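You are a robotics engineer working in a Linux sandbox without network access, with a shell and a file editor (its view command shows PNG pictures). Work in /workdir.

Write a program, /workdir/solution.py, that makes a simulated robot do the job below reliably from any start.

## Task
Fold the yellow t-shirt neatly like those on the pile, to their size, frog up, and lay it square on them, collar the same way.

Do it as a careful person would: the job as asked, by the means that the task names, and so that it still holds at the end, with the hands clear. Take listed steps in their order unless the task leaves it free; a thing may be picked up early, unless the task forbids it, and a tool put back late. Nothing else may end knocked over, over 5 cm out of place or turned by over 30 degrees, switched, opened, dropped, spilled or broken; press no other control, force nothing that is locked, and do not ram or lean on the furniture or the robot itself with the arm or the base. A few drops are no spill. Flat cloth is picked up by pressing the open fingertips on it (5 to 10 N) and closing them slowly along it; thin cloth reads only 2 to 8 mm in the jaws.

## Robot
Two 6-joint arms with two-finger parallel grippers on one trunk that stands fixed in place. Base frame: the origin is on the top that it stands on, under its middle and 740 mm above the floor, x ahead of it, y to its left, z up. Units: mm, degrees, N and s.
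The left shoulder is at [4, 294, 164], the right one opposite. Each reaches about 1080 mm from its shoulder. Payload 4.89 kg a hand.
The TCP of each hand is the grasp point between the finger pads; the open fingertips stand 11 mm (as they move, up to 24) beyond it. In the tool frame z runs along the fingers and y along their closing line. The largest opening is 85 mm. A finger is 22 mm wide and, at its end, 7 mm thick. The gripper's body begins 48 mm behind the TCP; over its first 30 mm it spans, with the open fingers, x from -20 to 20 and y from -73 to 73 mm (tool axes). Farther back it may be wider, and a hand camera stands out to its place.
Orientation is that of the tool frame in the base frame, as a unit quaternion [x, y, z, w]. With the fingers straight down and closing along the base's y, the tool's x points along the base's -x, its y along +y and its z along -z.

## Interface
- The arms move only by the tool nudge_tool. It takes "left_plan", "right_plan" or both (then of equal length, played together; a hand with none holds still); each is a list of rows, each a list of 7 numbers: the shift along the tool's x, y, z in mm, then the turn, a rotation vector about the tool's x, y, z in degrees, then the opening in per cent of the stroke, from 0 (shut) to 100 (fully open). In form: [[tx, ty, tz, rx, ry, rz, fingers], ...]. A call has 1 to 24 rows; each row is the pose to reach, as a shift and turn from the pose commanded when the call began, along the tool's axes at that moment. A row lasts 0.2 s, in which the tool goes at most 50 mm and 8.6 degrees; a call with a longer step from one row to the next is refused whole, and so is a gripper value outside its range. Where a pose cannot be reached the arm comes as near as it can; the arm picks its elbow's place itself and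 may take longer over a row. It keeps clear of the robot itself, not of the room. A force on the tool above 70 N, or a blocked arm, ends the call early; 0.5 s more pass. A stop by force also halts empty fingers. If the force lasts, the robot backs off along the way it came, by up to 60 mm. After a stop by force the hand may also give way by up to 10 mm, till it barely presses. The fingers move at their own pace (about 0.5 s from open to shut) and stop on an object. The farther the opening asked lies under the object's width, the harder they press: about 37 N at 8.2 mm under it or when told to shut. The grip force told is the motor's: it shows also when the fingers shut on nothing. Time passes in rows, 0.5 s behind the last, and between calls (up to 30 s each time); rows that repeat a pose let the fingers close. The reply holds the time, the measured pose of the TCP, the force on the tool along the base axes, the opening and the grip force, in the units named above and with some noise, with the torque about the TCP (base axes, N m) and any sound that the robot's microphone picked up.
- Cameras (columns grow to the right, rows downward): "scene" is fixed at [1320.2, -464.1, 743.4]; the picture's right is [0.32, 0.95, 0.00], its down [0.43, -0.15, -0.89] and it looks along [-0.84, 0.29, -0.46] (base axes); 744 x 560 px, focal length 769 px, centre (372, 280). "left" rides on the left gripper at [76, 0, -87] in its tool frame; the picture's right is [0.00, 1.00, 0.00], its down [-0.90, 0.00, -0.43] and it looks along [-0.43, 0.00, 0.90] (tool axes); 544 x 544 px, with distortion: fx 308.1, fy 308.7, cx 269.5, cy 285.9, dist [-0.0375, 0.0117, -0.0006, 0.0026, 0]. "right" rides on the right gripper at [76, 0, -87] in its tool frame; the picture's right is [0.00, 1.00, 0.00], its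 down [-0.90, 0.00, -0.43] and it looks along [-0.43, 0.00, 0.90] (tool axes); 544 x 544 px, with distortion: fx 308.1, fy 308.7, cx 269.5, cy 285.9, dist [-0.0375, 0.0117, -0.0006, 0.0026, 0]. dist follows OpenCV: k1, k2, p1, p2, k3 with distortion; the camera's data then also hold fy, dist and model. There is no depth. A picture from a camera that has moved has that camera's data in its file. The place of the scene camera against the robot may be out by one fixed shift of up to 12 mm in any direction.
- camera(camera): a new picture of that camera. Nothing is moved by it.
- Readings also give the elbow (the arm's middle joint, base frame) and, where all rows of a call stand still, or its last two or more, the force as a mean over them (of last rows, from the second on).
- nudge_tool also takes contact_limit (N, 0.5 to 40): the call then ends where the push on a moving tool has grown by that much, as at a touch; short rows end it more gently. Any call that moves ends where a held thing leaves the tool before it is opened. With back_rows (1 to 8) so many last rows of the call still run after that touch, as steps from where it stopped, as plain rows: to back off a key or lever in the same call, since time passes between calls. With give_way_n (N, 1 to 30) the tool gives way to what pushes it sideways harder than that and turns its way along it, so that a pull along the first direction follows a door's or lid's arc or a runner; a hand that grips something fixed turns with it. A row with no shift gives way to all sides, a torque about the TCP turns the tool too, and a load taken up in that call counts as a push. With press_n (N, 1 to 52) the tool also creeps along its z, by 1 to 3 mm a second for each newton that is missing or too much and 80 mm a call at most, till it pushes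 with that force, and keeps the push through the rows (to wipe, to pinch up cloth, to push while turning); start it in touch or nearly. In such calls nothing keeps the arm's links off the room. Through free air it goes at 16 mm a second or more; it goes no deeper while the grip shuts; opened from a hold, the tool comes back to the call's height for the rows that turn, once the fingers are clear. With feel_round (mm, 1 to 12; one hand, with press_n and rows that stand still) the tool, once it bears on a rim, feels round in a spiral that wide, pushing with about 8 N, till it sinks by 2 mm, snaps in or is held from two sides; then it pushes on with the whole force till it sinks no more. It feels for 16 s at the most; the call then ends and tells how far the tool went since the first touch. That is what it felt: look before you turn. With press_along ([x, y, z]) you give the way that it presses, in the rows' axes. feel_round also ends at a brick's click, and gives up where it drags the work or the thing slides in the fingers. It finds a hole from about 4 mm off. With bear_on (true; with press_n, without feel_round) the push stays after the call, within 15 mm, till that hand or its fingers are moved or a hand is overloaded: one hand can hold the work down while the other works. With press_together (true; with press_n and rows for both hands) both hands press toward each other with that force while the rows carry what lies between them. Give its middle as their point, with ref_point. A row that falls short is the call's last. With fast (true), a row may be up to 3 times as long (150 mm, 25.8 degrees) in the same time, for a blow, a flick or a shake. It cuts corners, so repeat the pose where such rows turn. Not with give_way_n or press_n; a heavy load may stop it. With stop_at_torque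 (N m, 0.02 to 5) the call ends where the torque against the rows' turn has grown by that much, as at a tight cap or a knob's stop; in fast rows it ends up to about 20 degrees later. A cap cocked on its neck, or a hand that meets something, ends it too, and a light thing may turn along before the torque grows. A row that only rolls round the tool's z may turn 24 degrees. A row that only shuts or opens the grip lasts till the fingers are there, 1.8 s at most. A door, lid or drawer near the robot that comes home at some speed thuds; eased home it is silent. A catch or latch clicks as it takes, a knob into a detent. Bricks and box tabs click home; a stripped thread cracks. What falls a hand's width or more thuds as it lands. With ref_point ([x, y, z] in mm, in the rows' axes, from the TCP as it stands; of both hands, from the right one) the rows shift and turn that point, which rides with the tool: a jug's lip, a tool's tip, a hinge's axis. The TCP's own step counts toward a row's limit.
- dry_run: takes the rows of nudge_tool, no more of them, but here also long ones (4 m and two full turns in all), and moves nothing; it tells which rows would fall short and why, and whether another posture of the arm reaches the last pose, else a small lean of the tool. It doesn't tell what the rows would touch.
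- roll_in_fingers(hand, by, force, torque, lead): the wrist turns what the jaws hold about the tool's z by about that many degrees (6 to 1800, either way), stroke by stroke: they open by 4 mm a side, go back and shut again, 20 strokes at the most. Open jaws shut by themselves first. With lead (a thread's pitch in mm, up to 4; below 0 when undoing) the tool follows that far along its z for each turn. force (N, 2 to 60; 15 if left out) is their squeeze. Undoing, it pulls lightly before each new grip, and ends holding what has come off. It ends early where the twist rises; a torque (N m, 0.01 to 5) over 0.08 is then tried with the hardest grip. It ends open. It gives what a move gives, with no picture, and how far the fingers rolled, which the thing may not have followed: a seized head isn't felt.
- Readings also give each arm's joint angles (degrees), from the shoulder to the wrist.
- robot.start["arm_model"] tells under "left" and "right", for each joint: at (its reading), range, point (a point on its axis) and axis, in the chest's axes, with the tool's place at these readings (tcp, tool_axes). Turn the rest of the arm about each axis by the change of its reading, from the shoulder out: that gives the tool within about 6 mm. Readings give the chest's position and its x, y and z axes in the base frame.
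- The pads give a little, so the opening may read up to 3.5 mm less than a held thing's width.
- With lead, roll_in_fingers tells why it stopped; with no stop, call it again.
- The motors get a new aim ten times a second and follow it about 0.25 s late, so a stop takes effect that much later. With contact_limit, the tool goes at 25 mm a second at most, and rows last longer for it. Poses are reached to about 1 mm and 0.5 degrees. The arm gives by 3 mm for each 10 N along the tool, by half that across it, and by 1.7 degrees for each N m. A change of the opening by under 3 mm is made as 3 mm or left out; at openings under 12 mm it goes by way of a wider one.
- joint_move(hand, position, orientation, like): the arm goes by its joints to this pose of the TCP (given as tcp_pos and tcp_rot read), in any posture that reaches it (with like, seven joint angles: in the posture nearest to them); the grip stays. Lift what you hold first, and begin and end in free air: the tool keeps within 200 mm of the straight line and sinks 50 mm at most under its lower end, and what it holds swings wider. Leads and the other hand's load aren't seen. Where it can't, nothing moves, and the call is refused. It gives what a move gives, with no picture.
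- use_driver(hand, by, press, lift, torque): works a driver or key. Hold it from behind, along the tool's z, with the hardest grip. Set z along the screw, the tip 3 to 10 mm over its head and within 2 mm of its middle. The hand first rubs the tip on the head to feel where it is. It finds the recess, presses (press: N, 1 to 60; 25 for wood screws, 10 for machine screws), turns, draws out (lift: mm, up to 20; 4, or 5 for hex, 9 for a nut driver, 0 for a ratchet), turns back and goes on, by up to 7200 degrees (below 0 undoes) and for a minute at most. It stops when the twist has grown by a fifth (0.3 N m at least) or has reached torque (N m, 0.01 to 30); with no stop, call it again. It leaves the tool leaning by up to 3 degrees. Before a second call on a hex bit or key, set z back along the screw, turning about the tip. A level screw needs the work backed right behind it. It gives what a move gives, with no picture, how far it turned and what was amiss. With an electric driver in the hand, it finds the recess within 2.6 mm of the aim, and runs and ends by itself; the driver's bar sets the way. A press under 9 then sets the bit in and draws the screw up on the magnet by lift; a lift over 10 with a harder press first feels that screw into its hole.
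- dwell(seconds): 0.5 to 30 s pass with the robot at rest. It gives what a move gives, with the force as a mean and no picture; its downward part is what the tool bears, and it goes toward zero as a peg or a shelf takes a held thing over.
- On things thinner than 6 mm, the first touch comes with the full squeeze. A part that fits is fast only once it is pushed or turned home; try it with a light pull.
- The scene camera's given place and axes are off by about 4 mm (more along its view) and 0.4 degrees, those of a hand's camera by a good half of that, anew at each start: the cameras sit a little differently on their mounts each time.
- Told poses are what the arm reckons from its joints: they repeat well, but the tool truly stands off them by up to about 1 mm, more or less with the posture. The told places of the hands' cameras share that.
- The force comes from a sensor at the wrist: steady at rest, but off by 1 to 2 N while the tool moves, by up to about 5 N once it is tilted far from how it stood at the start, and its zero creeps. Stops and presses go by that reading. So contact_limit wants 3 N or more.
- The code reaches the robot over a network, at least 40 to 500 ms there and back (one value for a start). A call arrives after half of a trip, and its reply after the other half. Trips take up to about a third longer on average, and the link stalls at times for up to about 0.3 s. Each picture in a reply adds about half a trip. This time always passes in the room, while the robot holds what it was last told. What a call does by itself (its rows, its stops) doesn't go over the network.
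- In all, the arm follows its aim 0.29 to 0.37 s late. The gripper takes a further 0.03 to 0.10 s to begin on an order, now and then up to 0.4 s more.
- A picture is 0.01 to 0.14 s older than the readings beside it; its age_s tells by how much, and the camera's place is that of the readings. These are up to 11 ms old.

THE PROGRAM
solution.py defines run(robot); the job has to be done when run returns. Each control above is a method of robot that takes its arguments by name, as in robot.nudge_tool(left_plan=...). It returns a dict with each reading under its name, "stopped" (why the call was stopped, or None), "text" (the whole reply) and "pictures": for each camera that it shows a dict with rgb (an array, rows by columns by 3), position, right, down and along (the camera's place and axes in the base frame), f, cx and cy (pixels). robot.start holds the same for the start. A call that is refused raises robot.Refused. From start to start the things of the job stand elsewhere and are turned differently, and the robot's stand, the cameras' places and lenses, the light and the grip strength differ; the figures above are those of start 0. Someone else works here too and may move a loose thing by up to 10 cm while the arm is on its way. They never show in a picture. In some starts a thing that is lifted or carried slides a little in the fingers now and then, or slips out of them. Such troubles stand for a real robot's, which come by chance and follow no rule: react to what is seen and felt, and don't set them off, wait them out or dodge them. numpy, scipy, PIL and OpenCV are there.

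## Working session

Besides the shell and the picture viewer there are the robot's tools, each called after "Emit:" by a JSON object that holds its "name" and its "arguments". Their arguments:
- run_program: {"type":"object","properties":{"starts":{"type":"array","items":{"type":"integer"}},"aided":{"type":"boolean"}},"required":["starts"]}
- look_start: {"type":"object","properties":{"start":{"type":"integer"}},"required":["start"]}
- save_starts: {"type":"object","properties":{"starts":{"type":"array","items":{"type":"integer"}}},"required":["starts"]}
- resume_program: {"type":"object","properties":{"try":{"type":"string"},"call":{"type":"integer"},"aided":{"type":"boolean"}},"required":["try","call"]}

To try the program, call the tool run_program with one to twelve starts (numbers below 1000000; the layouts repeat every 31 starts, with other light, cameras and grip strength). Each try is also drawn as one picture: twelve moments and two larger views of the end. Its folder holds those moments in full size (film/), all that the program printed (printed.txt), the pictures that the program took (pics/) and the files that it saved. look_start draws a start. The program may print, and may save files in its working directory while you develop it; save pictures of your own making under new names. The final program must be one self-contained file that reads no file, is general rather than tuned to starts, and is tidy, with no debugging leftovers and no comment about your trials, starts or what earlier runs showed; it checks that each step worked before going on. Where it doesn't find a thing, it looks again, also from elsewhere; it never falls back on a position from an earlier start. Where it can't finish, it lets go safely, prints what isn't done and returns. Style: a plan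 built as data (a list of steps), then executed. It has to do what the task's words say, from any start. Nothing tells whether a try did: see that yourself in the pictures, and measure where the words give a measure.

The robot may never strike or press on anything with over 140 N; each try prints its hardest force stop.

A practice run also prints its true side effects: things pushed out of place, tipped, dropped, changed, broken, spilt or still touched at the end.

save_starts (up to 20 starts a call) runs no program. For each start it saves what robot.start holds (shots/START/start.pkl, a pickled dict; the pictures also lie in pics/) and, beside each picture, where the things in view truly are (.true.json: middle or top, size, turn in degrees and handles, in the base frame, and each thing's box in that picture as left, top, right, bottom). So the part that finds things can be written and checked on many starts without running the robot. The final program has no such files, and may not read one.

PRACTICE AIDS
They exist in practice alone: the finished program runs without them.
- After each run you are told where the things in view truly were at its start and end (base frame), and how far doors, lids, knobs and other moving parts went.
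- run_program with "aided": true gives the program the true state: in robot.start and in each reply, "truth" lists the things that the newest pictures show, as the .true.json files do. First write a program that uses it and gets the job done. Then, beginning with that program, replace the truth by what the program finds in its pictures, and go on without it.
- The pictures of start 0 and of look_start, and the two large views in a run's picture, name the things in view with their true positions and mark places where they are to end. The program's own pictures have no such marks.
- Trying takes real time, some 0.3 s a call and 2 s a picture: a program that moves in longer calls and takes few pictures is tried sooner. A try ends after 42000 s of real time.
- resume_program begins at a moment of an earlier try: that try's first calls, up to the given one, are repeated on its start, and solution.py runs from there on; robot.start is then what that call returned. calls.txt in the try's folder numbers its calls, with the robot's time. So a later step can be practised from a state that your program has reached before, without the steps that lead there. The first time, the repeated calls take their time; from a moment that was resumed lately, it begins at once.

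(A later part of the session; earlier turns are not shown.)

```bash
cd /workdir; cat dev/core.py dev/plan.py; cat mk.sh
```

```text
import itertools
import re
from dataclasses import dataclass, replace
from functools import partial
from typing import Callable

import cv2
import numpy as np
from scipy import ndimage, optimize
from scipy.spatial.transform import Rotation

HANDS = ("left", "right")
SIDE = {"left": 1.0, "right": -1.0}
DOWN = np.diag([-1.0, 1.0, -1.0])
UP = np.array([0.0, 0.0, 1.0])
TIP = 24.0            # shut fingertips beyond the TCP
STROKE = 85.0
FINGER = 7.0          # a fingertip's thickness
OPENING = 32.0        # a pinch starts from this opening
RUB = 2.0             # fingers that move a little as they shut do not stick to the table
WALL = 550.0          # the hands stay over their own table, and so do the elbows where a wall stands
LOW = 310.0           # what stands on a table ahead may be this high
MOST_LEAN = 64.0
ROW_MM, ROW_DEG = 48.0, 8.0
CLOTH_ROWS, FREE_ROWS = 12, 21       # rows in one call, with the hands on the cloth and clear of it


class Setback(Exception):
    """A move did not go as planned."""


# ---------------------------------------------------------------- geometry

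def unit(v):
    v = np.asarray(v, float)
    return v / max(np.linalg.norm(v), 1e-9)


def heading(v):
    return float(np.degrees(np.arctan2(v[1], v[0])))


def direction(angle):
    return np.array([np.cos(np.radians(angle)), np.sin(np.radians(angle))])


def across(v):
    return np.array([-v[1], v[0]])


def wrap(angle, period=360.0):
    return (angle + period / 2) % period - period / 2


def at(xy, z):
    return np.array([xy[0], xy[1], z], float)


def tool_axes(yaw, lean):
    """Tool frames for yaws and leans (degrees that the wrist leans along x and y)."""
    lean = np.atleast_2d(lean)
    tilt = Rotation.from_rotvec(np.c_[-lean[:, 1], lean[:, 0], np.zeros(len(lean))], degrees=True)
    return (tilt * Rotation.from_rotvec(np.multiply.outer(yaw, UP), degrees=True)).as_matrix() @ DOWN


def tcp_offset(axes, opening):
    """From the place between the fingertips, at the height of their lowest corner, to the TCP."""
    dip = 11 * np.abs(axes[..., 2, 0]) + (opening / 2 + FINGER) * np.abs(axes[..., 2, 1])
    return np.multiply.outer(dip, UP) - TIP * axes[..., 2]


def yaw_and_lean(axes):
    back = -axes[:, 2]
    lean = unit(back[:2]) * np.degrees(np.arccos(np.clip(back[2], -1, 1)))
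    level = DOWN @ tool_axes(0.0, lean)[0].T @ axes
    return heading(-level[:2, 0]), lean


# ---------------------------------------------------------------- arm model

TOOL_BALLS = np.array([[0, 0, -185, 48], [0, 0, -130, 52], [0, 0, -75, 40], [0, 42, -50, 24],
                       [0, -42, -50, 24], [82, 0, -110, 30], [-38, 0, -85, 24], [0, 0, -260, 50]], float)
RADII = np.r_[92, 88, 58, 62, 72, 76, 66, 50, 52, 60, 56, 48, TOOL_BALLS[:, 3], 16, 16]
ELBOW, WRIST = 6, 9
MAST = np.array([[25, 0, 65, 47]] + [[-0.24 * z + 12, 0, z, 22] for z in range(130, 900, 50)], float)


@dataclass
class Space:
    """How far each elbow may go to its side, and how far ahead the arms may go low down."""
    side: dict
    front: float = 2000.0


def gaps(a, radii_a, b, radii_b):
    """Least gap between two sets of balls, for each pose of the first."""
    apart = np.linalg.norm(a[:, :, None] - b, axis=-1)
    return (apart - radii_a[:, None] - radii_b).min(axis=(1, 2))


def arm_balls(hand, tip, yaw, lean, opening, space):
    """Balls that cover the arm in these tool poses, and its room (mm) to each of its limits."""
    s = SIDE[hand]
    base = np.array([60.0, 420.0 * s, 164.0])
    axes = tool_axes(yaw, lean)
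    z = axes[:, :, 2]
    tcp = tip - TIP * z
    hub = tcp - 242 * z - base
    radius = np.hypot(hub[:, 0], hub[:, 1])
    turn = np.arctan2(hub[:, 1], hub[:, 0]) + s * np.arcsin(134 / np.maximum(radius, 135))
    out = np.c_[np.cos(turn), np.sin(turn), np.zeros(len(turn))]
    inward = -s * np.cross(UP, out)
    link = -s * np.cross(z, inward)
    link /= np.linalg.norm(link, axis=1, keepdims=True)
    wrist = hub - 100 * link
    far, high = (wrist * out).sum(1), wrist[:, 2]
    span = np.hypot(far, high)
    bend = np.arccos(np.clip((span ** 2 - 425 ** 2 - 392 ** 2) / (2 * 425 * 392), -1, 1))
    rise = np.arctan2(far, high) - np.arctan2(392 * np.sin(bend), 425 + 392 * np.cos(bend))
    roll = np.degrees(np.arctan2((np.cross(link, -axes[:, :, 0]) * z).sum(1), -(link * axes[:, :, 0]).sum(1)))
    upright_roll = np.degrees(turn) - yaw
    roll = upright_roll + wrap(roll - upright_roll)
    upper = 425 * (np.sin(rise)[:, None] * out + np.cos(rise)[:, None] * UP)
    elbow = upper + 7 * inward
    knuckle = wrist - 127 * inward
    links = [0 * upper - 100 * UP] + [138 * inward + upper * t for t in np.linspace(0, 1, 5)]
    links += [elbow + (knuckle - elbow) * t for t in np.linspace(0, 1, 4)] + [wrist, hub]
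    tool = np.r_[TOOL_BALLS[:, :3], [[0, sign * (opening / 2 + FINGER), 0] for sign in (1, -1)]]
    balls = np.concatenate([np.stack(links, 1) + base, tcp[:, None] + tool @ axes.transpose(0, 2, 1)], 1)
    wide = np.abs(balls[:, :, 1])
    to_wall = space.side[hand] - np.maximum(wide[:, ELBOW] + 18 + np.abs(out[:, :2]) @ [34, 62], wide[:, WRIST] + 72)
    room = np.stack([
        805 - span, span - 168, radius - 178, 3 * (168 - np.abs(roll)),
        np.maximum(space.front - balls[:, :, 0] - RADII, balls[:, :, 2] - RADII - LOW).min(1),
        np.minimum(to_wall, 2 * to_wall),
        (WALL - wide[:, WRIST + 1:] - RADII[WRIST + 1:]).min(1),
        (balls[:, WRIST:-2, 2] - RADII[WRIST:-2]).min(1) + 10,
        gaps(balls[:, 1:], RADII[1:], MAST[:, :3], MAST[:, 3]) - 5,
        gaps(balls[:, WRIST + 1:], RADII[WRIST + 1:], balls[:, None, :4], RADII[:4]) - 8], 1)
    return balls, room


def crowding(room, comfort=12.0):
    return (np.maximum(comfort - room, 0) ** 2).sum(-1)


# ---------------------------------------------------------------- motion

@dataclass
class Way:
    """A waypoint of one hand: fingertip place, yaw, opening (mm), lean, and how far the lean may differ."""
    tip: np.ndarray
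    yaw: float
    opening: float
    lean: tuple = (0.0, 0.0)
    slack: float = MOST_LEAN
    level: bool = False       # for a pinch: keep both fingertips at one height, and lean little
    speed: float = ROW_MM

    def vector(self):
        return np.r_[self.tip, self.yaw, self.opening, self.lean]

    def leans(self):
        if self.level:
            return self.lean + np.arange(-(self.slack // 5), self.slack // 5 + 1)[:, None] * 5 * direction(self.yaw)
        steps = np.arange(-(self.slack // 9), self.slack // 9 + 1) * 9
        grid = np.stack(np.meshgrid(steps, steps), -1).reshape(-1, 2)
        grid = self.lean + grid[np.hypot(*grid.T) <= self.slack]
        return grid[np.hypot(*grid.T) <= MOST_LEAN]


def refine(paths, fineness=1):
    """Cuts the hands' paths into short parts; returns the nodes and where the given waypoints lie among them."""
    nodes = {hand: [path[0]] for hand, path in paths.items()}
    marks = [0]
    for k in range(1, len(paths["left"])):
        steps = [np.abs(path[k].vector() - path[k - 1].vector()) for path in paths.values()]
        parts = fineness * (1 + int(max(max(np.linalg.norm(step[:3]) / 90, step[3] / 28) for step in steps)))
        for hand, path in paths.items():
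            a, b = path[k - 1], path[k]
            for t in np.arange(1, parts) / parts:
                v = a.vector() + t * (b.vector() - a.vector())
                free = MOST_LEAN if v[2] > 110 and max(a.slack, b.slack) > 0 else max(a.slack, b.slack)
                nodes[hand].append(Way(v[:3], v[3], v[4], v[5:], free, speed=b.speed))
            nodes[hand].append(b)
        marks.append(marks[-1] + parts)
    return nodes, marks


def gap_between(balls, others):
    return gaps(balls[:, 1:], RADII[1:], others[..., 1:, :], RADII[1:]) - 8


def room_along(poses, space):
    """For each of a run of poses of both hands, the arms' room to each of their limits."""
    (left, left_room), (right, right_room) = (
        arm_balls(hand, poses[hand][:, :3], poses[hand][:, 3], poses[hand][:, 5:], poses[hand][-1, 4], space) for hand in HANDS)
    return np.c_[left_room, right_room, gap_between(left, right[:, None])]


def choose_leans(nodes, space, largest_step=180.0):
    """Leans the tools along their paths so that both arms keep clear; returns the poses and how awkward they are."""
    options = {}
    for hand, ways in nodes.items():
        options[hand] = []
        for way in ways:
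            leans = way.leans()
            balls, room = arm_balls(hand, way.tip, way.yaw, leans, way.opening, space)
            extra = np.linalg.norm(leans - way.lean, axis=1)
            options[hand].append((leans, balls, crowding(room) + 0.05 * extra ** 2 + way.level * np.maximum(extra - 14, 0) ** 2))
    chosen, costs = {}, {}
    for hand, other in (HANDS, HANDS[::-1]) * 2:
        total, links = np.zeros(1), []
        for k, (leans, balls, cost) in enumerate(options[hand]):
            if other in chosen:
                cost = cost + crowding(gap_between(balls, options[other][k][1][chosen[other][k]])[:, None])
            change = np.linalg.norm(options[hand][max(k - 1, 0)][0][:, None] - leans, axis=-1)
            step = total[:, None] + 0.1 * change ** 2 + 100 * np.maximum(change - largest_step, 0) ** 2
            links.append(step.argmin(0))
            total = step.min(0) + cost
        picks, costs[hand] = [int(total.argmin())], total.min()
        for link in links[:0:-1]:
            picks.append(int(link[picks[-1]]))
        chosen[hand] = picks[::-1]
    poses = {hand: np.array([replace(way, lean=option[0][i]).vector()
                             for way, option, i in zip(nodes[hand], options[hand], chosen[hand])]) for hand in HANDS}
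    return poses, sum(costs.values())


class Arms:
    """Moves both hands through waypoints given in the base frame."""

    def __init__(self, robot):
        self.robot = robot
        self.reading = robot.start
        self.space = Space(dict.fromkeys(HANDS, WALL))
        self.pose = {}
        for hand in HANDS:
            self.pose[hand] = Way(np.zeros(3), 0.0, 0.0 if self.reading[hand + "_finger_force"] > 5 else self.width(hand))
            self.follow(hand, True)

    def time(self):
        return self.reading["t"] - self.robot.start["t"]

    def width(self, hand):
        return float(self.reading[hand + "_gripper_width"])

    def force(self, hand):
        return np.array(self.reading[hand + "_force"])

    def holds(self, hand):
        return self.width(hand) > 0.9

    def follow(self, hand, turned):
        """Brings the commanded pose, which the rows count from, in line with the reading."""
        way = self.pose[hand]
        axes = Rotation.from_quat(self.reading[hand + "_tcp_rot"]).as_matrix()
        yaw, lean = yaw_and_lean(axes)
        if turned or max(abs(wrap(yaw - way.yaw)), *np.abs(lean - way.lean)) > 2:
            way = replace(way, yaw=way.yaw + wrap(yaw - way.yaw), lean=lean)
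        axes = tool_axes(way.yaw, way.lean)[0]
        push = -self.force(hand) @ axes[:, 2]
        tcp = np.array(self.reading[hand + "_tcp_pos"]) + axes[:, 2] * (0.3 * push if push > 3 else 0)
        self.pose[hand] = replace(way, tip=tcp - tcp_offset(axes, way.opening))

    def here(self, hand):
        return replace(self.pose[hand], slack=0.0, level=False, speed=ROW_MM)

    def plan(self, paths, upto=None, fineness=1):
        """Rows (pose vectors) for each hand up to a waypoint, the arms' least room, and how awkward the paths are."""
        count = len(next(iter(paths.values())))
        full = {hand: [self.here(hand)] + list(paths.get(hand, [self.here(hand)] * count)) for hand in HANDS}
        nodes, marks = refine(full, fineness)
        poses, cost = choose_leans(nodes, self.space, 180.0 if fineness == 1 else 14.0)
        effort = np.zeros(marks[-1])
        for hand in paths:
            change = np.diff(poses[hand], axis=0)
            twist = (across(poses[hand][1:, 5:].T) * change[:, 5:].T).sum(0) / 110
            turn = np.hypot(np.abs(change[:, 3]) + np.abs(twist), np.hypot(*change[:, 5:].T))
            shift = np.linalg.norm(change[:, :3], axis=1) + 0.8 * np.hypot(*change[:, 5:].T)
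            effort = np.maximum.reduce([effort, turn / (ROW_DEG - 0.5), np.abs(change[:, 4]) / 40,
                                        shift / [way.speed for way in nodes[hand][1:]]])
        clock = np.r_[0, np.cumsum(effort + 1e-3)]
        times = np.concatenate([[0]] + [np.linspace(clock[a], clock[b], int(clock[b] - clock[a]) + 2)[1:]
                                        for a, b in zip(marks, marks[1:][:upto])])
        rows = {hand: np.stack([np.interp(times, clock, column) for column in poses[hand].T], 1) for hand in HANDS}
        room = room_along(rows, self.space)
        # a tight start does not count as long as it gets no tighter
        room = np.where(room > room[0] - 3, np.maximum(room, 5), room).min()
        plan = {hand: rows[hand][1:] for hand in paths}, room, cost / fineness + 10 * len(times) + 10 * min(room, 0) ** 2
        if room < -6 and fineness == 1:
            return max(plan, self.plan(paths, upto, 3), key=lambda option: option[1])
        return plan

    def relative(self, hand, poses):
        """Pose vectors as rows that count from the hand's commanded pose."""
        way = self.pose[hand]
        start = tool_axes(way.yaw, way.lean)[0]
        axes = tool_axes(poses[:, 3], poses[:, 5:])
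        shifts = (poses[:, :3] + tcp_offset(axes, poses[:, 4]) - way.tip - tcp_offset(start, way.opening)) @ start
        turns = Rotation.from_matrix(start.T @ axes).as_rotvec(degrees=True)
        return np.c_[shifts, turns, np.clip(poses[:, 4] / STROKE * 100, 0, 100)].round(3)

    def call(self, rows, **options):
        """Plays rows in one call; returns why it was stopped, if it was, and how many of the rows were played."""
        plans = {hand: self.relative(hand, poses) for hand, poses in rows.items()}
        leads = int(max(max(np.linalg.norm(plan[0, :3]) / 49.5, np.linalg.norm(plan[0, 3:6]) / 8.5) for plan in plans.values()))
        shares = np.c_[np.outer(np.arange(1, leads + 1) / (leads + 1), np.ones(6)), np.ones(leads)]
        played = len(next(iter(rows.values())))
        try:
            self.reading = self.robot.nudge_tool(
                **{hand + "_plan": np.r_[shares * plan[0], plan].tolist() for hand, plan in plans.items()}, **options)
            stopped = self.reading["stopped"]
        except self.robot.Refused as refusal:
            self.reading = self.robot.dwell(seconds=0.5)
            stopped = str(refusal)
        short = re.search(r"out of reach.*?row (\d+)", self.reading["text"])
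        if short:
            played = int(np.clip(int(short[1]) - leads, 1, played))
        for hand, poses in rows.items():
            v = poses[played - 1]
            shut = stopped and self.width(hand) < 15
            self.pose[hand] = Way(v[:3], v[3], 0.0 if shut else v[4], v[5:])
            self.follow(hand, bool(stopped or short))
            if not stopped and not options and np.linalg.norm(self.pose[hand].tip - v[:3]) > 40:
                stopped = "the %s hand fell short" % hand
        return stopped, played

    def send(self, rows, most=CLOTH_ROWS, **options):
        """Plays rows, going on past those that the arms only come near to; returns why they were stopped, if they were."""
        left, stopped = np.arange(len(next(iter(rows.values())))), None
        while len(left) and not stopped:
            part = np.array_split(left, -(-len(left) // most))[0]
            stopped, played = self.call({hand: poses[part] for hand, poses in rows.items()}, **options)
            left = left[played:]
        return stopped

    def pinch(self, hands, force):
        """Presses the open fingers on the cloth, gathers it between them and shuts them."""
        self.send({hand: np.array([self.pose[hand].vector()] * 3 + [self.closed(hand, 5 + self.pose[hand].opening / 5, RUB)])
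                   for hand in hands}, press_n=force)
        self.send({hand: np.array([self.closed(hand, 0.0, -RUB)] * 4) for hand in hands})
        if any(self.reading[hand + "_finger_force"] < 3 for hand in hands):
            self.reading = self.robot.dwell(seconds=0.5)

    def closed(self, hand, opening, rub):
        """The pose vector that closes a hand's fingers at the height it has, rubbing them a little sideways."""
        way = self.pose[hand]
        axes = tool_axes(way.yaw, way.lean)[0]
        shift = tcp_offset(axes, way.opening) - tcp_offset(axes, opening) + at(rub * direction(way.yaw), 0)
        return replace(way, tip=way.tip + shift, opening=opening).vector()

    def play(self, plan, **options):
        rows, room, _ = plan
        if room < -15:
            raise Setback("the arms have no room for a move")
        stopped = self.send(rows, **options)
        if stopped and not ("contact_limit" in options and "as was asked" in stopped):
            raise Setback(stopped)

    def move(self, paths, upto=None, **options):
        self.play(self.plan(paths, upto), **options)

    def travel(self, paths):
        """Takes the empty hands to their paths and along them, one after the other where that gives more room."""
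        plans = [self.plan(paths)]
        if plans[0][1] < 5:
            for first, second in (HANDS, HANDS[::-1]):
                waiting = replace(self.here(second), slack=45.0 if self.pose[second].tip[2] > 60 else 0.0)
                plans.append(self.plan({first: paths[first][:1] + paths[first], second: [waiting] + paths[second]}))
            home = {hand: [Way(np.array([430.0, 290 * SIDE[hand], 300.0]), 0.0, self.pose[hand].opening)] for hand in HANDS}
            plans.append(self.plan({hand: home[hand] + paths[hand] for hand in HANDS}))
        self.play(min(plans, key=lambda plan: plan[2]), most=FREE_ROWS)

    def picture(self, camera):
        return self.robot.camera(camera=camera)["pictures"][camera]


# ---------------------------------------------------------------- the plan

@dataclass
class Step:
    """Something to do, how to see that it is done, how often to try, and whether the shirt still lies fit for another try.

    A step that is only done at need is left out when the last look shows it done already."""
    name: str
    act: Callable
    done: Callable
    tries: int = 1
    fit_to_retry: Callable = lambda job: True
    at_need: bool = False


PLAN = [
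    Step("find the pile", Job.survey, Job.knows_pile, 2),
    Step("spread the shirt face down", Job.spread, Job.lies_flat, 30, lambda job: job.misses < 7),
    Step("fold in the first side", partial(Job.fold_side, sign=1), partial(Job.sides_folded, signs=[1]), 3, Job.in_place),
    Step("fold in the second side", partial(Job.fold_side, sign=-1), partial(Job.sides_folded, signs=[1, -1]), 3, Job.in_place),
    Step("fold the hem up to the shoulders", Job.fold_half, Job.halved, 3, Job.in_place),
    Step("turn the shirt over onto the pile", Job.lay_on_pile, Job.on_pile, 3, lambda job: not job.laid and job.halved()),
    Step("smooth and square it on the pile", Job.smooth, Job.lies_neat, 5, Job.worth_stroking, at_need=True),
]
START_OVER_AT = 1
LAST_START, TIME_LIMIT = 520.0, 750.0       # seconds


def carry_out(job, step):
    """Tries a step until a fresh look shows it done."""
    if step.at_need and step.done(job):
        return True
    for _ in range(step.tries):
        note("STEP", step.name)
        try:
            step.act(job)
            job.look()
        except Setback as setback:
            note("setback", setback)
            job.let_go()
            job.look()
        if step.done(job):
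            return True
        if job.arms.time() > TIME_LIMIT or not step.fit_to_retry(job):
            break
    return False


def execute(job):
    """Goes through the plan, and spreads the shirt anew if a fold turns out badly; returns the steps that are not done."""
    index = 0
    try:
        while index < len(PLAN):
            if carry_out(job, PLAN[index]):
                index += 1
            elif index > START_OVER_AT and job.arms.time() < LAST_START:
                index = START_OVER_AT
            else:
                break
    except Setback as setback:
        print("Stopped: %s." % setback)
        job.let_go()
    return PLAN[index:]


def run(robot):
    left = execute(Job(robot))
    print("Not done: %s." % "; ".join(step.name for step in left) if left else "The shirt lies folded on the pile.")
#!/bin/bash
cd /workdir/dev; cat "$@" > ../solution.py
```

```bash
cd /workdir; cat dev/vision.py dev/handle.py
```

```text
# ---------------------------------------------------------------- vision

SHIRT_LENGTH, SHIRT_WIDTH = 428.0, 302.0
FOLDED_LENGTH, FOLDED_WIDTH = 214.0, 182.0
FROG_TO_MIDDLE, FROG_SLANT, FROG_AREA = (46.0, -3.0), 1.5, 5900.0
PILE_HEIGHT = 42.0
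# half the outline of the spread shirt, up from the hem and out from the middle
SHIRT = np.array([[0, 151], [110, 151], [232, 152], [225, 180], [303, 243], [380, 132], [428, 52]], float)
PX = 2.0
ORIGIN = np.array([-20.0, -540.0])
GRID = ORIGIN + PX * np.stack(np.meshgrid(np.arange(410), np.arange(540), indexing="ij"), -1)


def sample(image, points, outside=0.0):
    return ndimage.map_coordinates(image.astype(float), np.moveaxis((points - ORIGIN) / PX, -1, 0),
                                   order=1, cval=outside)


def paint(polygon):
    mask = np.zeros(GRID.shape[:2], np.uint8)
    cv2.fillPoly(mask, [np.round((polygon - ORIGIN) / PX)[:, ::-1].astype(np.int32)], 1)
    return mask > 0


def area(mask):
    return mask.sum() * PX ** 2


def grow(mask, mm):
    return cv2.distanceTransform((~mask).astype(np.uint8), cv2.DIST_L2, 5) <= mm / PX


def pieces(mask, least):
    """The connected parts of a mask that cover at least so many square millimetres, largest first."""
    labels, _ = ndimage.label(mask)
    areas = np.bincount(labels.ravel())[1:] * PX ** 2
    return [labels == i + 1 for i in np.argsort(-areas) if areas[i] >= least]


class TopView:
    """A hand camera's picture laid out on a level plane, with the colours taken relative to the table's."""

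    def __init__(self, picture, height):
        self.picture, self.eye, self.height = picture, np.array(picture["position"], float), height
        rgb, self.seen = self.pixels(GRID)
        middle = rgb[self.seen & (np.abs(GRID[..., 0] - 330) < 200) & (np.abs(GRID[..., 1]) < 480)]
        blueness = middle[:, 2] / middle.sum(1)
        self.colour = rgb / np.median(middle[blueness > np.percentile(blueness, 85) - 0.04], axis=0)
        red, green, blue = cv2.GaussianBlur(self.colour, (0, 0), 0.7).transpose(2, 0, 1)
        yellow = (blue < 0.7 * green) & (green > 0.76 * red) & (green - blue > 0.14)
        self.frog = self.seen & (green > 1.2 * red) & (green > 1.25 * blue) & (green > 0.3)
        self.water = self.seen & (green > 1.25 * red) & (blue > 1.2 * red) & (green > 0.4) & grow(yellow, 25)
        cloth = self.seen & (yellow | self.frog | self.water | grow(self.frog, 30) & (green > 1.2 * red)) & (GRID[..., 0] > 10) & (np.abs(GRID[..., 1]) < 530)
        self.cloth = ndimage.binary_fill_holes(ndimage.binary_closing(ndimage.binary_opening(cloth), iterations=2))

    def pixels(self, points):
        """The colours at a grid of places on the plane, and which of them the picture shows."""
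        camera = self.picture
        rays = np.dstack([points, np.full(points.shape[:2], self.height)]) - self.eye
        depth = np.maximum(rays @ camera["along"], 1.0)
        u, v = rays @ camera["right"] / depth, rays @ camera["down"] / depth
        k1, k2, p1, p2, k3 = camera.get("dist", np.zeros(5))
        r = np.minimum(u * u + v * v, 2)
        gain = 1 + r * (k1 + r * (k2 + r * k3))
        column = camera["f"] * (u * gain + 2 * p1 * u * v + p2 * (r + 2 * u * u)) + camera["cx"]
        row = camera.get("fy", camera["f"]) * (v * gain + p1 * (r + 2 * v * v) + 2 * p2 * u * v) + camera["cy"]
        image = np.asarray(camera["rgb"], np.float32)
        fingers = (v > 0.55) | (v > 0.125) & (np.abs(u) > 0.3) & (np.abs(u) < 0.3 + 1.6 * v)
        seen = (r < 2) & (row > 1) & (column > 1) & (column < image.shape[1] - 2) & ~fingers
        return cv2.remap(image, column.astype(np.float32), row.astype(np.float32), cv2.INTER_LINEAR) + 1, seen

    def shifted(self, points, height):
        """Where points that stand at another height show in this view."""
        return self.eye[:2] + (points - self.eye[:2]) * (self.eye[2] - self.height) / (self.eye[2] - height)

    def shows_all_of(self, mask):
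        return bool(self.seen[grow(mask, 5)].all())

    def add(self, other):
        """Fills in from another view what this one does not show."""
        for name in ("cloth", "frog", "water", "seen"):
            setattr(self, name, getattr(self, name) | getattr(other, name) & ~ndimage.binary_erosion(self.seen, iterations=3))

    def far_edge(self):
        """How far ahead the bare table reaches."""
        bare = self.seen & ~grow(self.cloth, 25) & (np.abs(GRID[..., 1]) < 440)
        shade = np.log(cv2.GaussianBlur(self.colour, (0, 0), 1.0) + 0.02)
        step = np.abs(shade[6:] - shade[:-6]).max(-1) > 0.13
        both = bare[6:] & bare[:-6]
        edge = ((step & both).sum(1) > 0.65 * both.sum(1)) & (both.sum(1) > 25) & (GRID[3:-3, 0, 0] > 420)
        return float(GRID[3:-3, 0, 0][edge][0]) + 5 if edge.any() else float(GRID[bare][:, 0].max())

    def shows_floor_beyond(self, edge):
        beyond = self.seen & (GRID[..., 0] > edge + 20) & (np.abs(GRID[..., 1]) < 300)
        return beyond.any() and np.median(self.colour[beyond]) < 0.8


@dataclass
class Box:
    """A rectangle: its middle, the heading of its collar end, and its size along and across that."""
    middle: np.ndarray
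    angle: float
    length: float
    width: float

    def point(self, along, aside=0.0):
        axis = direction(self.angle)
        return self.middle + np.multiply.outer(along, axis) + np.multiply.outer(aside, across(axis))

    def local(self, points):
        axis = direction(self.angle)
        return (points - self.middle) @ np.stack([axis, across(axis)], 1)

    def corners(self, margin=0.0):
        return self.point(np.array([1, 1, -1, -1]) * (self.length / 2 + margin),
                          np.array([1, -1, -1, 1]) * (self.width / 2 + margin))

    def distance(self, points):
        over = np.abs(self.local(points)) - [self.length / 2, self.width / 2]
        return np.linalg.norm(np.maximum(over, 0), axis=-1) + np.minimum(over.max(-1), 0)


def outline(mask):
    contours, _ = cv2.findContours(mask.astype(np.uint8), cv2.RETR_EXTERNAL, cv2.CHAIN_APPROX_NONE)
    return ORIGIN + PX * max(contours, key=len)[:, 0, ::-1]


def depth_map(mask):
    """How far each place lies inside a mask (mm; below zero outside)."""
    return PX * (ndimage.distance_transform_edt(mask) - ndimage.distance_transform_edt(~mask))


def least_box(mask, angle):
    """The least rectangle round a mask, with its collar end near this heading."""
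    rim = outline(mask)
    middle, _, turn = cv2.minAreaRect(rim.astype(np.float32))
    box = Box(np.array(middle), angle + wrap(turn - angle, 90), 0.0, 0.0)
    return Box(box.middle, box.angle, *np.ptp(box.local(rim), axis=0))


def box_around(frog, angle):
    """The folded shirt with this heading whose frog lies at this place."""
    return Box(Box(frog, angle, 0.0, 0.0).point(*FROG_TO_MIDDLE), angle, FOLDED_LENGTH, FOLDED_WIDTH)


def find_prints(view):
    """For each whole frog on its water, the folded shirt that it would belong to, and how much of its rim shows there."""
    found = []
    for frog in pieces(ndimage.binary_opening(view.frog, iterations=2), 3500):
        waters = [water for water in pieces(view.water & grow(frog, 26), 1100) if (water & grow(frog, 6)).any()]
        if waters and view.shows_all_of(frog | waters[0]):
            middle = GRID[frog].mean(0)
            box = box_around(middle, heading(middle - GRID[waters[0]].mean(0)) - FROG_SLANT)
            corners = box.corners()
            rim = corners + np.linspace(0, 1, 12)[:, None, None] * (np.roll(corners, 1, 0) - corners)
            found.append((box, (np.abs(sample(depth_map(view.cloth), rim)) < 12).mean()))
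    return found


def find_pile(picture):
    prints = [entry for entry in find_prints(TopView(picture, PILE_HEIGHT)) if entry[1] > 0.5]
    return max(prints, key=lambda entry: entry[1])[0] if prints else None


def frogs_on(view, pile):
    return [frog for frog in pieces(ndimage.binary_opening(view.frog, iterations=2), 3500) if pile.distance(GRID[frog].mean(0)) < 0]


def find_laid(view, pile):
    """The folded shirt that the one whole frog on the pile belongs to; its water may be hidden."""
    frogs = frogs_on(view, pile)
    if len(frogs) != 1 or area(frogs[0]) > 1.35 * FROG_AREA:
        return None
    prints = [box for box, _ in find_prints(view) if pile.distance(box.middle) < 0]
    return box_around(GRID[frogs[0]].mean(0), prints[0].angle if len(prints) == 1 else pile.angle)


def footing(inside, spots, closing):
    """How far inside the cloth both open fingers stand."""
    half = (OPENING + FINGER) / 2 * direction(closing).T
    return np.minimum(sample(inside, spots + half), sample(inside, spots - half))


def tip_grip(mask, tip):
    """The spot nearest to a tip of the cloth where both fingers find cloth, and the heading of their closing line."""
    points = GRID[mask]
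    pointing = heading(tip - points[np.linalg.norm(points - tip, axis=1) < 60].mean(0))
    depth, shift, turn = (part.ravel() for part in np.meshgrid(np.arange(16, 60, 2), np.arange(-12, 13, 2), [90, 65, 115, 0]))
    spots = tip - np.outer(depth, direction(pointing)) + np.outer(shift, direction(pointing + 90))
    lacking = np.maximum(4.5 - footing(depth_map(mask), spots, pointing + turn), 0)
    best = (np.hypot(depth, shift) + np.abs(turn - 90) / 8 + 10 * lacking).argmin()
    return spots[best], pointing + turn[best]


def spaced(points, gap, count):
    """The first few of these points that keep a gap between them."""
    kept = []
    while len(points) and len(kept) < count:
        kept.append(points[0])
        points = points[np.linalg.norm(points - points[0], axis=1) > gap]
    return kept


def first_footing(mask, outside, inward, least):
    """The first place on the way in from outside that lies at least so far inside the cloth."""
    places = outside + np.outer(np.arange(0, 200), inward)
    return places[np.minimum(sample(depth_map(mask), places), least).argmax()]


def stitching(view, edge):
    """How clearly a dark line runs along a piece of the outline, a hem's width inside it."""
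    dips = []
    for part in np.array_split(edge[8:-8], 7):
        along = np.linalg.svd(part - part.mean(0))[2][0]
        along *= np.sign(along @ (part[-1] - part[0]))
        strip = part.mean(0) + np.arange(-18, 19)[:, None, None] * along + np.arange(0, 24)[:, None] * across(along)
        shade = np.log(view.pixels(strip)[0][..., :2].mean(axis=(0, 2)))
        dips.append((np.minimum(shade[:-8], shade[8:]) - shade[4:-4])[4:].max())
    return float(np.median(dips))


def find_hem(view, mask):
    """The two ends of a straight, stitched edge of a hem's length; the cloth lies to the left of their line."""
    rim = outline(mask)
    count = len(rim)
    back, ahead = (np.roll(rim, k, 0) - rim for k in (10, -10))
    bend = wrap(np.degrees(np.arctan2(ahead[:, 1], ahead[:, 0]) - np.arctan2(-back[:, 1], -back[:, 0])))
    corners = np.flatnonzero((bend > 40) & (bend + np.arange(count) * 1e-6 == ndimage.maximum_filter1d(
        bend + np.arange(count) * 1e-6, 21, mode="wrap")))
    found = []
    for i, j in itertools.permutations(corners, 2):
        edge, chord = np.roll(rim, -i, 0)[:(j - i) % count + 1], rim[j] - rim[i]
        if 248 < np.linalg.norm(chord) < 330 and np.abs((edge - rim[i]) @ across(unit(chord))).max() < 22:
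            found.append((stitching(view, edge), rim[i], rim[j]))
    found = sorted((entry for entry in found if entry[0] > 0.04), key=lambda entry: -entry[0])
    return found[0][1:] if found else None


def farthest_pair(mask):
    rim = outline(mask)
    i, j = np.unravel_index(np.linalg.norm(rim[:, None] - rim, axis=-1).argmax(), (len(rim), len(rim)))
    return rim[i], rim[j]


def sleeve_tips(mask, travel):
    """For a shirt that was laid down by a sleeve and a hem corner: the free sleeve, the held one, and that corner."""
    rim = outline(mask)
    held = [rim[(rim @ (0.6 * travel + sign * across(travel))).argmax()] for sign in (1, -1)]
    scores = np.linalg.norm(rim - np.array(held)[:, None], axis=-1) - 1.5 * rim @ travel
    which, free = np.unravel_index(scores.argmax(), scores.shape)
    return rim[free], held[which], held[1 - which]


def roughness(view, box, along, aside):
    """How sharp the edges of light and shade are in a part of a box."""
    places = box.point(*np.meshgrid(np.arange(*along), np.arange(*aside)))
    shade = cv2.GaussianBlur(np.log(view.pixels(places)[0][..., :2].mean(-1)), (0, 0), 1.5)
    return float(np.percentile(np.hypot(*np.gradient(shade)), 96))


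def shirt_points(body, points):
    """Places on a shirt's body, given as in SHIRT."""
    return body.point(*((points / [SHIRT_LENGTH, SHIRT_WIDTH] - [0.5, 0]) * [body.length, body.width]).T)


def find_body(mask):
    """The shirt's body where its hem and both sides show, and how far its shoulders are off their places."""
    rim, inside = outline(mask), depth_map(mask)
    steps = np.linspace(0, 1, 12)[:, None]
    lines = [a + steps * np.subtract(b, a) for a, b in (((0, 10), (0, 120)), ((30, 151), (190, 151)), ((385, 124), (422, 62)))]
    hem, sides, shoulders = (np.r_[line, line * [1, -1]] for line in lines)

    def misfit(numbers, points):
        return sample(inside, shirt_points(Box(numbers[:2], *numbers[2:]), points), -30)

    guesses = []
    for angle in range(0, 360, 4):
        a, b = (rim[(rim @ direction(angle + turn)).argmax()] for turn in (135, -135))
        width, axis = np.linalg.norm(a - b), across(unit(b - a))
        if 230 < width < 330:
            guesses.append(np.r_[(a + b + axis * SHIRT_LENGTH) / 2, heading(axis), SHIRT_LENGTH, max(width, 280)])
    if not guesses:
        return None, np.inf
    probes = np.r_[hem, sides, shoulders]
    guess = min(guesses, key=lambda numbers: np.minimum(np.abs(misfit(numbers, probes)), 25).mean())
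    fit = optimize.least_squares(lambda numbers: np.r_[misfit(numbers, probes), (numbers[3] - SHIRT_LENGTH) / 4],
                                 guess, loss="soft_l1", f_scale=3.0, max_nfev=40).x
    if np.abs(misfit(fit, np.r_[hem, sides])).mean() > 7 or fit[3] < 270 or not 265 < fit[4] < 335:
        return None, np.inf
    return Box(fit[:2], *fit[2:]), np.abs(misfit(fit, shoulders)).reshape(2, -1).mean(1).max()


def aimed_at_collar(body, mask):
    """A body turned about its hem so that its middle line runs between the two tips of the collar; None unless both show."""
    rim = outline(mask)
    along, aside = body.local(rim).T
    left, right = (rim[np.where((sign * aside > 15) & (sign * aside < 90), along + 0.1 * sign * aside, 0).argmax()] for sign in (1, -1))
    if not 88 < np.linalg.norm(left - right) < 120:
        return None
    hem = body.point(-body.length / 2)
    axis = unit((left + right) / 2 - hem)
    return replace(body, middle=hem + axis * body.length / 2, angle=heading(axis))


# ---------------------------------------------------------------- handling cloth

PRESS = 7.0
PINCH_LEAN = 20.0         # a hand that leans farther gathers the cloth badly
UNROLL_LEAN = 34.0        # a hand that leans farther over the pile drags the shirt along
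RELEASE_LEAN = 58.0       # the hand leans this far to lay a turned-over edge down flat


@dataclass
class Grip:
    """One hand's part in a carry: where it pinches, the heading of its closing line, and where it goes from there.

    The yaws of the route count from the yaw of the pinch."""
    spot: np.ndarray
    closing: float
    route: list = ()
    top: float = 7.0
    opening: float = OPENING
    lean: tuple = (0.0, 0.0)

    def path(self, yaw):
        """Two waypoints down to the cloth, then the route."""
        down = [Way(at(self.spot, self.top + rise), yaw, self.opening, self.lean, 45.0, self.opening > 0) for rise in (60, 0)]
        return down + [replace(way, yaw=way.yaw + yaw) for way in self.route]


def edge_grip(mask, outside, inward, least=4.5, tilt=5.0, opening=OPENING, top=5.0):
    """A grip across the edge that is met on the way in from outside, and the place of the cloth under its inner finger."""
    outer = first_footing(mask, outside, inward, least)
    inner = outer + inward * (opening + FINGER)
    return Grip((outer + inner) / 2, heading(inward), (), top, opening, -tilt * inward), inner


def assign(grips, idle, hands, space):
    """Picks the hands and yaws that suit these grips best; returns the arms' room, those hands and the paths of both."""
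    options = []
    for order in itertools.permutations(hands, len(grips)):
        for yaws in itertools.product(*([wrap(grip.closing - 90), wrap(grip.closing + 90)] for grip in grips)):
            paths = {hand: grip.path(yaw) for hand, grip, yaw in zip(order, grips, yaws)}
            count = len(paths[order[0]])
            paths = {hand: paths.get(hand, [idle[hand]] * count) for hand in HANDS}
            poses, cost = choose_leans(refine(paths)[0], space)
            options.append((cost + 0.5 * max(np.abs(yaws)), poses, order, paths))
    _, poses, order, paths = min(options, key=lambda option: option[0])
    return room_along(poses, space).min(), order, paths


def pinch_lean(paths, space):
    """How far the hands must lean to get down to the cloth."""
    poses = choose_leans(refine({hand: path[:2] for hand, path in paths.items()})[0], space)[0]
    return max(path[1].level * np.linalg.norm(poses[hand][-1, 5:] - path[1].lean) for hand, path in paths.items())


def span_between(grips):
    """The length of cloth that is left between two pinches."""
    line = grips[0].spot - grips[1].spot
    return np.linalg.norm(line) - sum(grip.opening / 4 * abs(direction(grip.closing) @ unit(line)) for grip in grips)


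def together(grips, route):
    """Two grips that keep the cloth between them taut while their middle follows a route."""
    angle, span = heading(grips[0].spot - grips[1].spot), span_between(grips)
    return [replace(grip, route=[replace(way, tip=way.tip + at(direction(angle + way.yaw), 0) * sign * span / 2) for way in route])
            for grip, sign in zip(grips, (1, -1))]


def hoisting(start, end, height, turn, clear):
    """The route that lifts cloth straight up to a clear height and hangs it up, turned, over another place."""
    return [Way(at(start, clear), 0.0, 0.0)] + [
        Way(at(start + share * (end - start), clear + (height - clear) * min(1.6 * share, 1)), share * turn, 0.0)
        for share in (0.3, 0.65, 1.0)]


def releasing(end, rest, travel, turn, lean):
    """The route that puts a pinch down at this height, opens it and draws the fingers out along the way it travelled."""
    away = end + travel * (10 + 0.75 * lean)
    return [Way(at(end, rest), turn, 0.0, travel * lean), Way(at(end, rest), turn, 26.0, travel * lean),
            Way(at(away, rest + 20), turn, 26.0, travel * lean), Way(at(away, rest + 75), turn, 26.0, travel * lean * 0.6)]


def laying(start, end, travel, length, turn, drag, clear=110.0):
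    """The route that hangs cloth of this length up, lays it down so that it trails behind a place, and lets go."""
    first = end - travel * (length + drag)
    return hoisting(start, first, length + 25, turn, clear) + [
        Way(at(first + travel * 45, length - 20), turn, 0.0),
        Way(at(end - travel * 55, 40), turn, 0.0)] + releasing(end, 5.0, travel, turn, 0.0)


def folding(grip, end, rest):
    """The route that folds a pinched spot over to a place and lets it go at this height."""
    radius, inward = np.linalg.norm(end - grip.spot) / 2, unit(end - grip.spot)
    route = [Way(at(grip.spot + inward * radius * far, radius * high + rest * far / 2 + 4), 0.0, 0.0,
                 inward * RELEASE_LEAN * part + np.multiply(grip.lean, 1 - part))
             for far, high, part in ((0.3, 0.7, 0.25), (1.0, 0.85, 0.6), (1.7, 0.5, 0.9))]
    return route + releasing(end, rest, inward, 0.0, RELEASE_LEAN)


def sweeping(start, end, height):
    """The route that brushes down what stands up between two places, with the fingers trailing."""
    lean = 0.6 * RELEASE_LEAN * unit(end - start)
    return [Way(at(place, height + rise), 0.0, 26.0, lean, speed=speed)
            for place, rise, speed in ((start, 50, ROW_MM), (start, 0, ROW_MM), (end, 0, 30), (end, 65, ROW_MM))]


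def turning_over(start, inward, length, flap, foot, travel):
    """The route that hangs a folded shirt up by its open end, stands its fold on the pile and lays it down from there.

    The opened fingers then go on low, and the trailing one unrolls the flap that they held."""
    turn = wrap(heading(travel) - heading(inward))
    lifted, hung = start + inward * length * 0.8, length + PILE_HEIGHT
    route = [Way(at(start + inward * 15, 45), 0.0, 0.0, speed=25),
             Way(at(start + inward * 55, length * 0.75), 0.0, 0.0, speed=30),
             Way(at(lifted, hung + 35), 0.0, 0.0, speed=30),
             Way(at((lifted + foot) / 2, hung + 45), turn / 2, 0.0, speed=32),
             Way(at(foot - travel * 10, hung + 35), turn, 0.0, speed=22),
             Way(at(foot, hung + 2), turn, 0.0, speed=15)]
    down = [(0.35 * length, 0.8 * length + 4, 0, 25), (0.75 * length, 0.42 * length + 9, 0, 25), (length, 15, 0, 20),
            (length + 10, 15, 34, 20), (length + flap + 40, 12, 34, 17), (length + flap + 44, 80, 34, 30)]
    return route + [Way(at(foot + travel * far, PILE_HEIGHT + high), turn, opening, slack=UNROLL_LEAN if high < 20 else MOST_LEAN,
                        speed=speed) for far, high, opening, speed in down]


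def stroking(start, end, height, closing):
    """The grip that strokes from one place to another with the shut fingers."""
    return Grip(start, closing, [Way(at(end, height), 0.0, 0.0, speed=12), Way(at(end, height + 70), 0.0, 0.0, speed=25)], height, 0.0)
```

```bash
cd /workdir; sed -n 1,270p dev/job.py
```

```text
# ---------------------------------------------------------------- the job

def note(*text):
    pass


STATION = 60.0        # the laid shirt is measured and drawn this far ahead of its middle and behind it
DRAG_LAG = 6.0        # a fingertip slides this far before the shirt follows it
IDLE = {hand: Way(np.array([400.0, 420 * SIDE[hand], 260.0]), 0.0, STROKE, slack=30) for hand in HANDS}


def eye_over(xy, height, tilt=12.0):
    """The hand's pose that puts its camera over a place."""
    return Way(at(xy, height) - tool_axes(0.0, (tilt, 0.0))[0] @ [76, 0, -87 - TIP], 0.0, STROKE, (tilt, 0.0), slack=15)


class Job:
    def __init__(self, robot):
        self.arms = Arms(robot)
        self.pile = self.view = self.shirt = self.body = self.top_view = self.travel = None
        self.edge = 550.0
        self.side = 1.0
        self.moves = []
        self.misses = self.weak_pinches = self.strokes = 0
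        self.off_middle = 0.0
        self.laid = False

    # ---- looking

    @property
    def near(self):
        """The hand on the free side of the table."""
        return HANDS[int(self.side > 0)]

    @property
    def far(self):
        """The hand on the pile's side."""
        return HANDS[int(self.side < 0)]

    def parking(self):
        x, y = self.pile.middle
        return {self.near: eye_over((440, -150 * self.side), 665),
                self.far: eye_over((np.clip(x + 20, 290, 440), self.side * np.clip(abs(y), 270, 320)), 520)}

    def survey(self):
        for x, y in ((400, 240), (300, 260), (470, 180)):
            self.arms.travel({hand: [eye_over((x, y * SIDE[hand]), 560)] for hand in HANDS})
            pictures = [self.arms.picture(hand) for hand in HANDS]
            piles = [pile for pile in map(find_pile, pictures) if pile]
            if piles:
                self.pile = piles[0]
                self.side = np.sign(self.pile.middle[1])
                views = [TopView(picture, 4.0) for picture in pictures]
                self.edge = min(view.far_edge() for view in views)
                if not any(view.shows_floor_beyond(self.edge) for view in views):
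                    self.arms.space.front = self.edge + 85
                self.arms.space.side[self.near] += 70
                note("pile", self.pile, "edge", self.edge, self.arms.space)
                return

    def knows_pile(self):
        return self.pile is not None

    def off_pile(self, view):
        """The largest piece of cloth beside the pile."""
        corners = self.pile.corners(10)
        shape = np.concatenate([view.shifted(corners, z) for z in (0, PILE_HEIGHT + 25 * self.laid)])
        beside = view.cloth & ~paint(cv2.convexHull(shape.astype(np.float32))[:, 0])
        return next(iter(pieces(ndimage.binary_opening(beside, iterations=2), 4000)), None)

    def look(self):
        if self.pile is None:
            return
        poses = self.parking()
        self.arms.travel({hand: [pose] for hand, pose in poses.items()})
        picture = self.arms.picture(self.far)
        if self.laid:
            self.top_view = TopView(picture, PILE_HEIGHT + 16)
        else:
            self.pile = find_pile(picture) or self.pile
        self.view = TopView(self.arms.picture(self.near), 4.0)
        for elsewhere in ((250, 0), (500, -250 * self.side), None):
            self.shirt = self.off_pile(self.view)
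            if not elsewhere or (self.laid if self.shirt is None else self.view.shows_all_of(self.shirt)):
                break
            x, y = elsewhere if self.shirt is None else GRID[grow(self.shirt, 5) & ~self.view.seen].mean(0)
            eye = np.clip(x + 60, 280, 620), -self.side * np.clip(-self.side * y, 0, 300)
            self.arms.travel({self.near: [eye_over(eye, 480)], self.far: [poses[self.far]]})
            self.view.add(TopView(self.arms.picture(self.near), 4.0))
        if self.shirt is None and not self.laid:
            raise Setback("the shirt is not in sight")

    def beside_pile(self):
        return self.shirt is not None and area(self.shirt) > 15000

    def face_up(self):
        return area(self.view.frog & self.shirt) > 150

    def rim(self):
        """The shirt's outline, along and across its body."""
        return self.body.local(outline(self.shirt)).T

    # ---- room on the table

    def place_for(self, half, angle, spread, x_wanted):
        """The pose near this heading in which a shape lies best on the free table.

        The shape is given by half its outline: along, across, and how far each point must stay from the table's far edge."""
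        along, aside, margin = np.r_[half, np.multiply(half, [1, -1, 1])].T
        options = []
        middles = np.stack(np.meshgrid(np.arange(250, 500, 5), -self.side * np.arange(0, 320, 10)), -1).reshape(-1, 1, 2)
        for turn in np.arange(-spread, spread + 1, 5):
            points = middles + Box(np.zeros(2), angle + turn, 0, 0).point(along, aside)
            x, y = points[..., 0], np.abs(points[..., 1])
            over = [33 - self.pile.distance(points), 2 * (x + margin - self.edge), (x + margin + 16 - self.edge) / 3,
                    (y - 420) / 2, (200 - np.hypot(x - 60, y - 420)) / 2, (150 - np.hypot(x, y)) / 2]
            cost = sum(np.maximum(part, 0).max(1) ** 2 for part in over) + 0.5 * turn ** 2
            cost += 0.01 * middles[:, 0, 1] ** 2 + 0.03 * (middles[:, 0, 0] - x_wanted) ** 2
            options.append((cost.min(), middles[cost.argmin(), 0].astype(float), angle + turn))
        _, middle, angle = min(options, key=lambda option: option[0])
        note("place", middle, angle)
        return middle, direction(angle)

    def folding_heading(self):
        """The collar's heading for folding: away from that of the pile, since the shirt is turned over onto it."""
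        return 0.0 if abs(wrap(self.pile.angle)) > 90 else 180.0

    def places(self, axis, fingers=(0.0, 0.0), turn_over=False):
        """Places for the spread shirt that the hands can turn it to from this axis, those nearest to the folding heading first.

        The fingers need room, too, where they let it go. Yields the shirt's middle, the direction of its collar and the hands' turn."""
        shape = np.c_[np.r_[SHIRT - [SHIRT_LENGTH / 2, 0], [fingers]], [20, 20, 20, -60, -60, 10, -8, -60]]
        collars = [(self.folding_heading(), 25), (90 * self.side, 15), (-90 * self.side, 15), (self.folding_heading() + 180, 25)]
        for collar, spread in collars[:3 + turn_over]:
            middle, toward = self.place_for(shape, collar, spread, 410)
            turn = wrap(heading(toward) - heading(axis) + 180 * turn_over)
            if abs(turn) < 135:
                yield middle, toward, turn

    # ---- carrying

    def reach_for(self, choices, hands=HANDS):
        """Goes to the first of these sets of grips that the arms can take with ease; returns its hands and the routes from there."""
        tried = []
        for grips in choices:
            room, order, paths = assign(grips, IDLE, hands, self.arms.space)
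            if room > -22:
                strain = max(-3 - room, 0) + max(pinch_lean(paths, self.arms.space) - PINCH_LEAN, 0)
                tried.append((round(strain), order, paths))
                if tried[-1][0] == 0:
                    break
        if not tried:
            raise Setback("the arms cannot reach a carry")
        strain, hands, paths = min(tried, key=lambda option: option[0])
        note("take %d strain %.0f" % (len(tried), strain), {h: (paths[h][1].tip[:2], round(paths[h][1].yaw)) for h in hands})
        self.arms.travel({hand: path[:2] for hand, path in paths.items()})
        return hands, {hand: path[2:] for hand, path in paths.items()}

    def check_hold(self, hands):
        if not all(self.arms.holds(hand) for hand in hands):
            raise Setback("a pinch came up empty")

    def take(self, choices, hands=HANDS, force=PRESS):
        """Reaches for a set of grips and pinches the cloth there; returns the routes."""
        hands, routes = self.reach_for(choices, hands)
        self.arms.pinch(hands, force)
        self.check_hold(hands)
        return routes

    def let_go(self):
        """Brings what the hands may hold down over the free table, opens them and raises them."""
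        ways = {hand: self.arms.here(hand) for hand in HANDS}
        carrying = [hand for hand, way in ways.items() if way.opening < 10 and way.tip[2] > 90]
        shift = np.zeros(3)
        if carrying:
            x, y, _ = np.mean([ways[hand].tip for hand in carrying], 0)
            shift[:2] = np.clip(x, 350, self.edge - 150) - x, -self.side * np.clip(-self.side * y, 0, 280) - y
        plans = []
        for share in ([1, 1, 0], [1, 0, 0], [0, 0, 0]):
            paths = {}
            for hand, way in ways.items():
                over = way = replace(way, slack=45 * (way.tip[2] > 90))
                if hand in carrying:
                    over = replace(way, tip=way.tip + shift * share)
                    way = replace(over, tip=at(over.tip, 90))
                opened = replace(way, opening=max(way.opening, 50))
                paths[hand] = [over, way, opened, replace(opened, tip=at(way.tip, max(way.tip[2], 150)), lean=(0.0, 0.0), slack=45)]
            plans.append(self.arms.plan(paths))
        self.arms.send(max(plans, key=lambda plan: min(plan[1], -5))[0])

    # ---- spreading

    def on_table(self, margin=4.0):
        """The part of the shirt that the fingers can be pressed on."""
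        return self.shirt & (GRID[..., 0] < self.edge - margin)

    def grips_at(self, tips):
        return [Grip(*tip_grip(self.on_table(), tip)) for tip in tips]

    def single_grips(self):
        """Where one hand may pick the shirt up, the best places first: by its tips, or else by its top."""
        if self.laid and not self.beside_pile():
            return [Grip(self.pile.middle + [ahead, -aside * self.side], 45.0 * self.side, top=PILE_HEIGHT + 25)
                    for ahead, aside in ((0, 40), (40, 20), (-30, 30), (0, 0))]
        mask = self.on_table()
        rim, points = outline(mask), GRID[mask]
        if self.laid:
            far = self.pile.distance(rim)
        elif self.moves in (["one"], ["off"]):
            far = -rim @ self.travel
        else:
            far = np.linalg.norm(rim - points.mean(0), axis=1)
        grips = [Grip(*tip_grip(mask, tip), top=10) for tip in spaced(rim[np.argsort(-far)], 70, 5)]
        return grips + [Grip(points[depth_map(mask)[mask].argmax()], 90.0, top=20)]

    def lay_by_one(self, grips):
        """Hangs the shirt from one pinch and lays it out long; after a miss another grip comes first."""
        middle, travel = self.place_for([[-270, 70, 20], [-170, 135, 20], [0, 110, 20], [200, 0, 30]], -90 * self.side, 30, 400)
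        first, hands = self.misses % len(grips), HANDS if self.laid or self.misses else [self.near]
        self.misses += 1

        def laid_out(grip):
            turn = np.clip(wrap(heading(travel) - grip.closing + 90, 180), -45, 45)
            return [replace(grip, route=laying(grip.spot, middle + 200 * travel, travel, 460, turn, -10, 300 if self.laid else 110))]

        self.arms.move(self.take(map(laid_out, grips[first:] + grips[:first]), hands))
        self.misses, self.laid, self.travel = 0, False, travel

    def lay_by_two(self, tips, choices, length, widest=0.0):
        """Hangs the shirt between two of its tips, draws it taut and lays it down; a choice is (end, travel, turn)."""
        grips = self.grips_at(tips)
        routes = self.take(together(grips, laying((grips[0].spot + grips[1].spot) / 2, end, travel, length, turn, 40))
                           for end, travel, turn in choices)
        self.travel = unit((routes["left"][-1].tip - routes["left"][3].tip)[:2])
        line = routes["left"][3].tip - routes["right"][3].tip
        span, outward = np.linalg.norm(line), unit(line)
        if widest > span + 12:
            taut = {hand: replace(route[3], tip=route[3].tip + SIDE[hand] * outward * (widest - span) / 2)
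                    for hand, route in routes.items()}
            self.arms.move({hand: route[:4] + [taut[hand]] for hand, route in routes.items()}, upto=4)
            self.check_hold(HANDS)
            self.arms.move({hand: [replace(way, lean=self.arms.pose[hand].lean, slack=9, speed=5)]
                            for hand, way in taut.items()}, contact_limit=3.5)
            gained = np.linalg.norm(self.arms.pose["left"].tip - self.arms.pose["right"].tip) - 4 - span
            note("span", span, "gained", gained)
            routes = {hand: [replace(way, tip=way.tip + SIDE[hand] * outward * gained / 2) for way in route[4:]]
                      for hand, route in routes.items()}
        self.arms.move(routes)

    def lay_by_ends(self, tips):
        """Lays the shirt out by the two ends of its length, which opens it."""
        middle, travel = self.place_for([[165, 220, 40], [60, 200, 30], [0, 145, 30], [-80, 145, 30], [-165, 145, 30]], 0.0, 20, 430)
        turn = wrap(heading(across(travel)) - heading(tips[0] - tips[1]), 180)
        turns = [turn, wrap(turn + 180)][:1 + (abs(turn) > 50)]
        self.lay_by_two(tips, [(middle + 165 * travel, travel, turn) for turn in turns], 335, 430)

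    def lay_by_top(self, tips, hem, length, widest=0.0):
        """Lays the shirt face down by two upper tips that lie so far above its hem, which lets the hem fall straight."""
        axis = across(unit(tips[0] - tips[1]))
        fingers = length - 165, max(widest, np.linalg.norm(tips[0] - tips[1])) / 2 + 10
        places = self.places(axis * np.sign(axis @ (tips[0] - hem)), fingers, self.face_up())
        self.lay_by_two(tips, ((middle + (length - 200) * toward, toward, turn) for middle, toward, turn in places), length + 30, widest)

    def lay_by_sleeves(self, tips):
        self.lay_by_top(tips[:2], tips[2], 305, 430)

    def upper_tips(self, body, cuffs):
        """On each side of a body its shoulder, or else its cuff where that is asked for and shows."""
```

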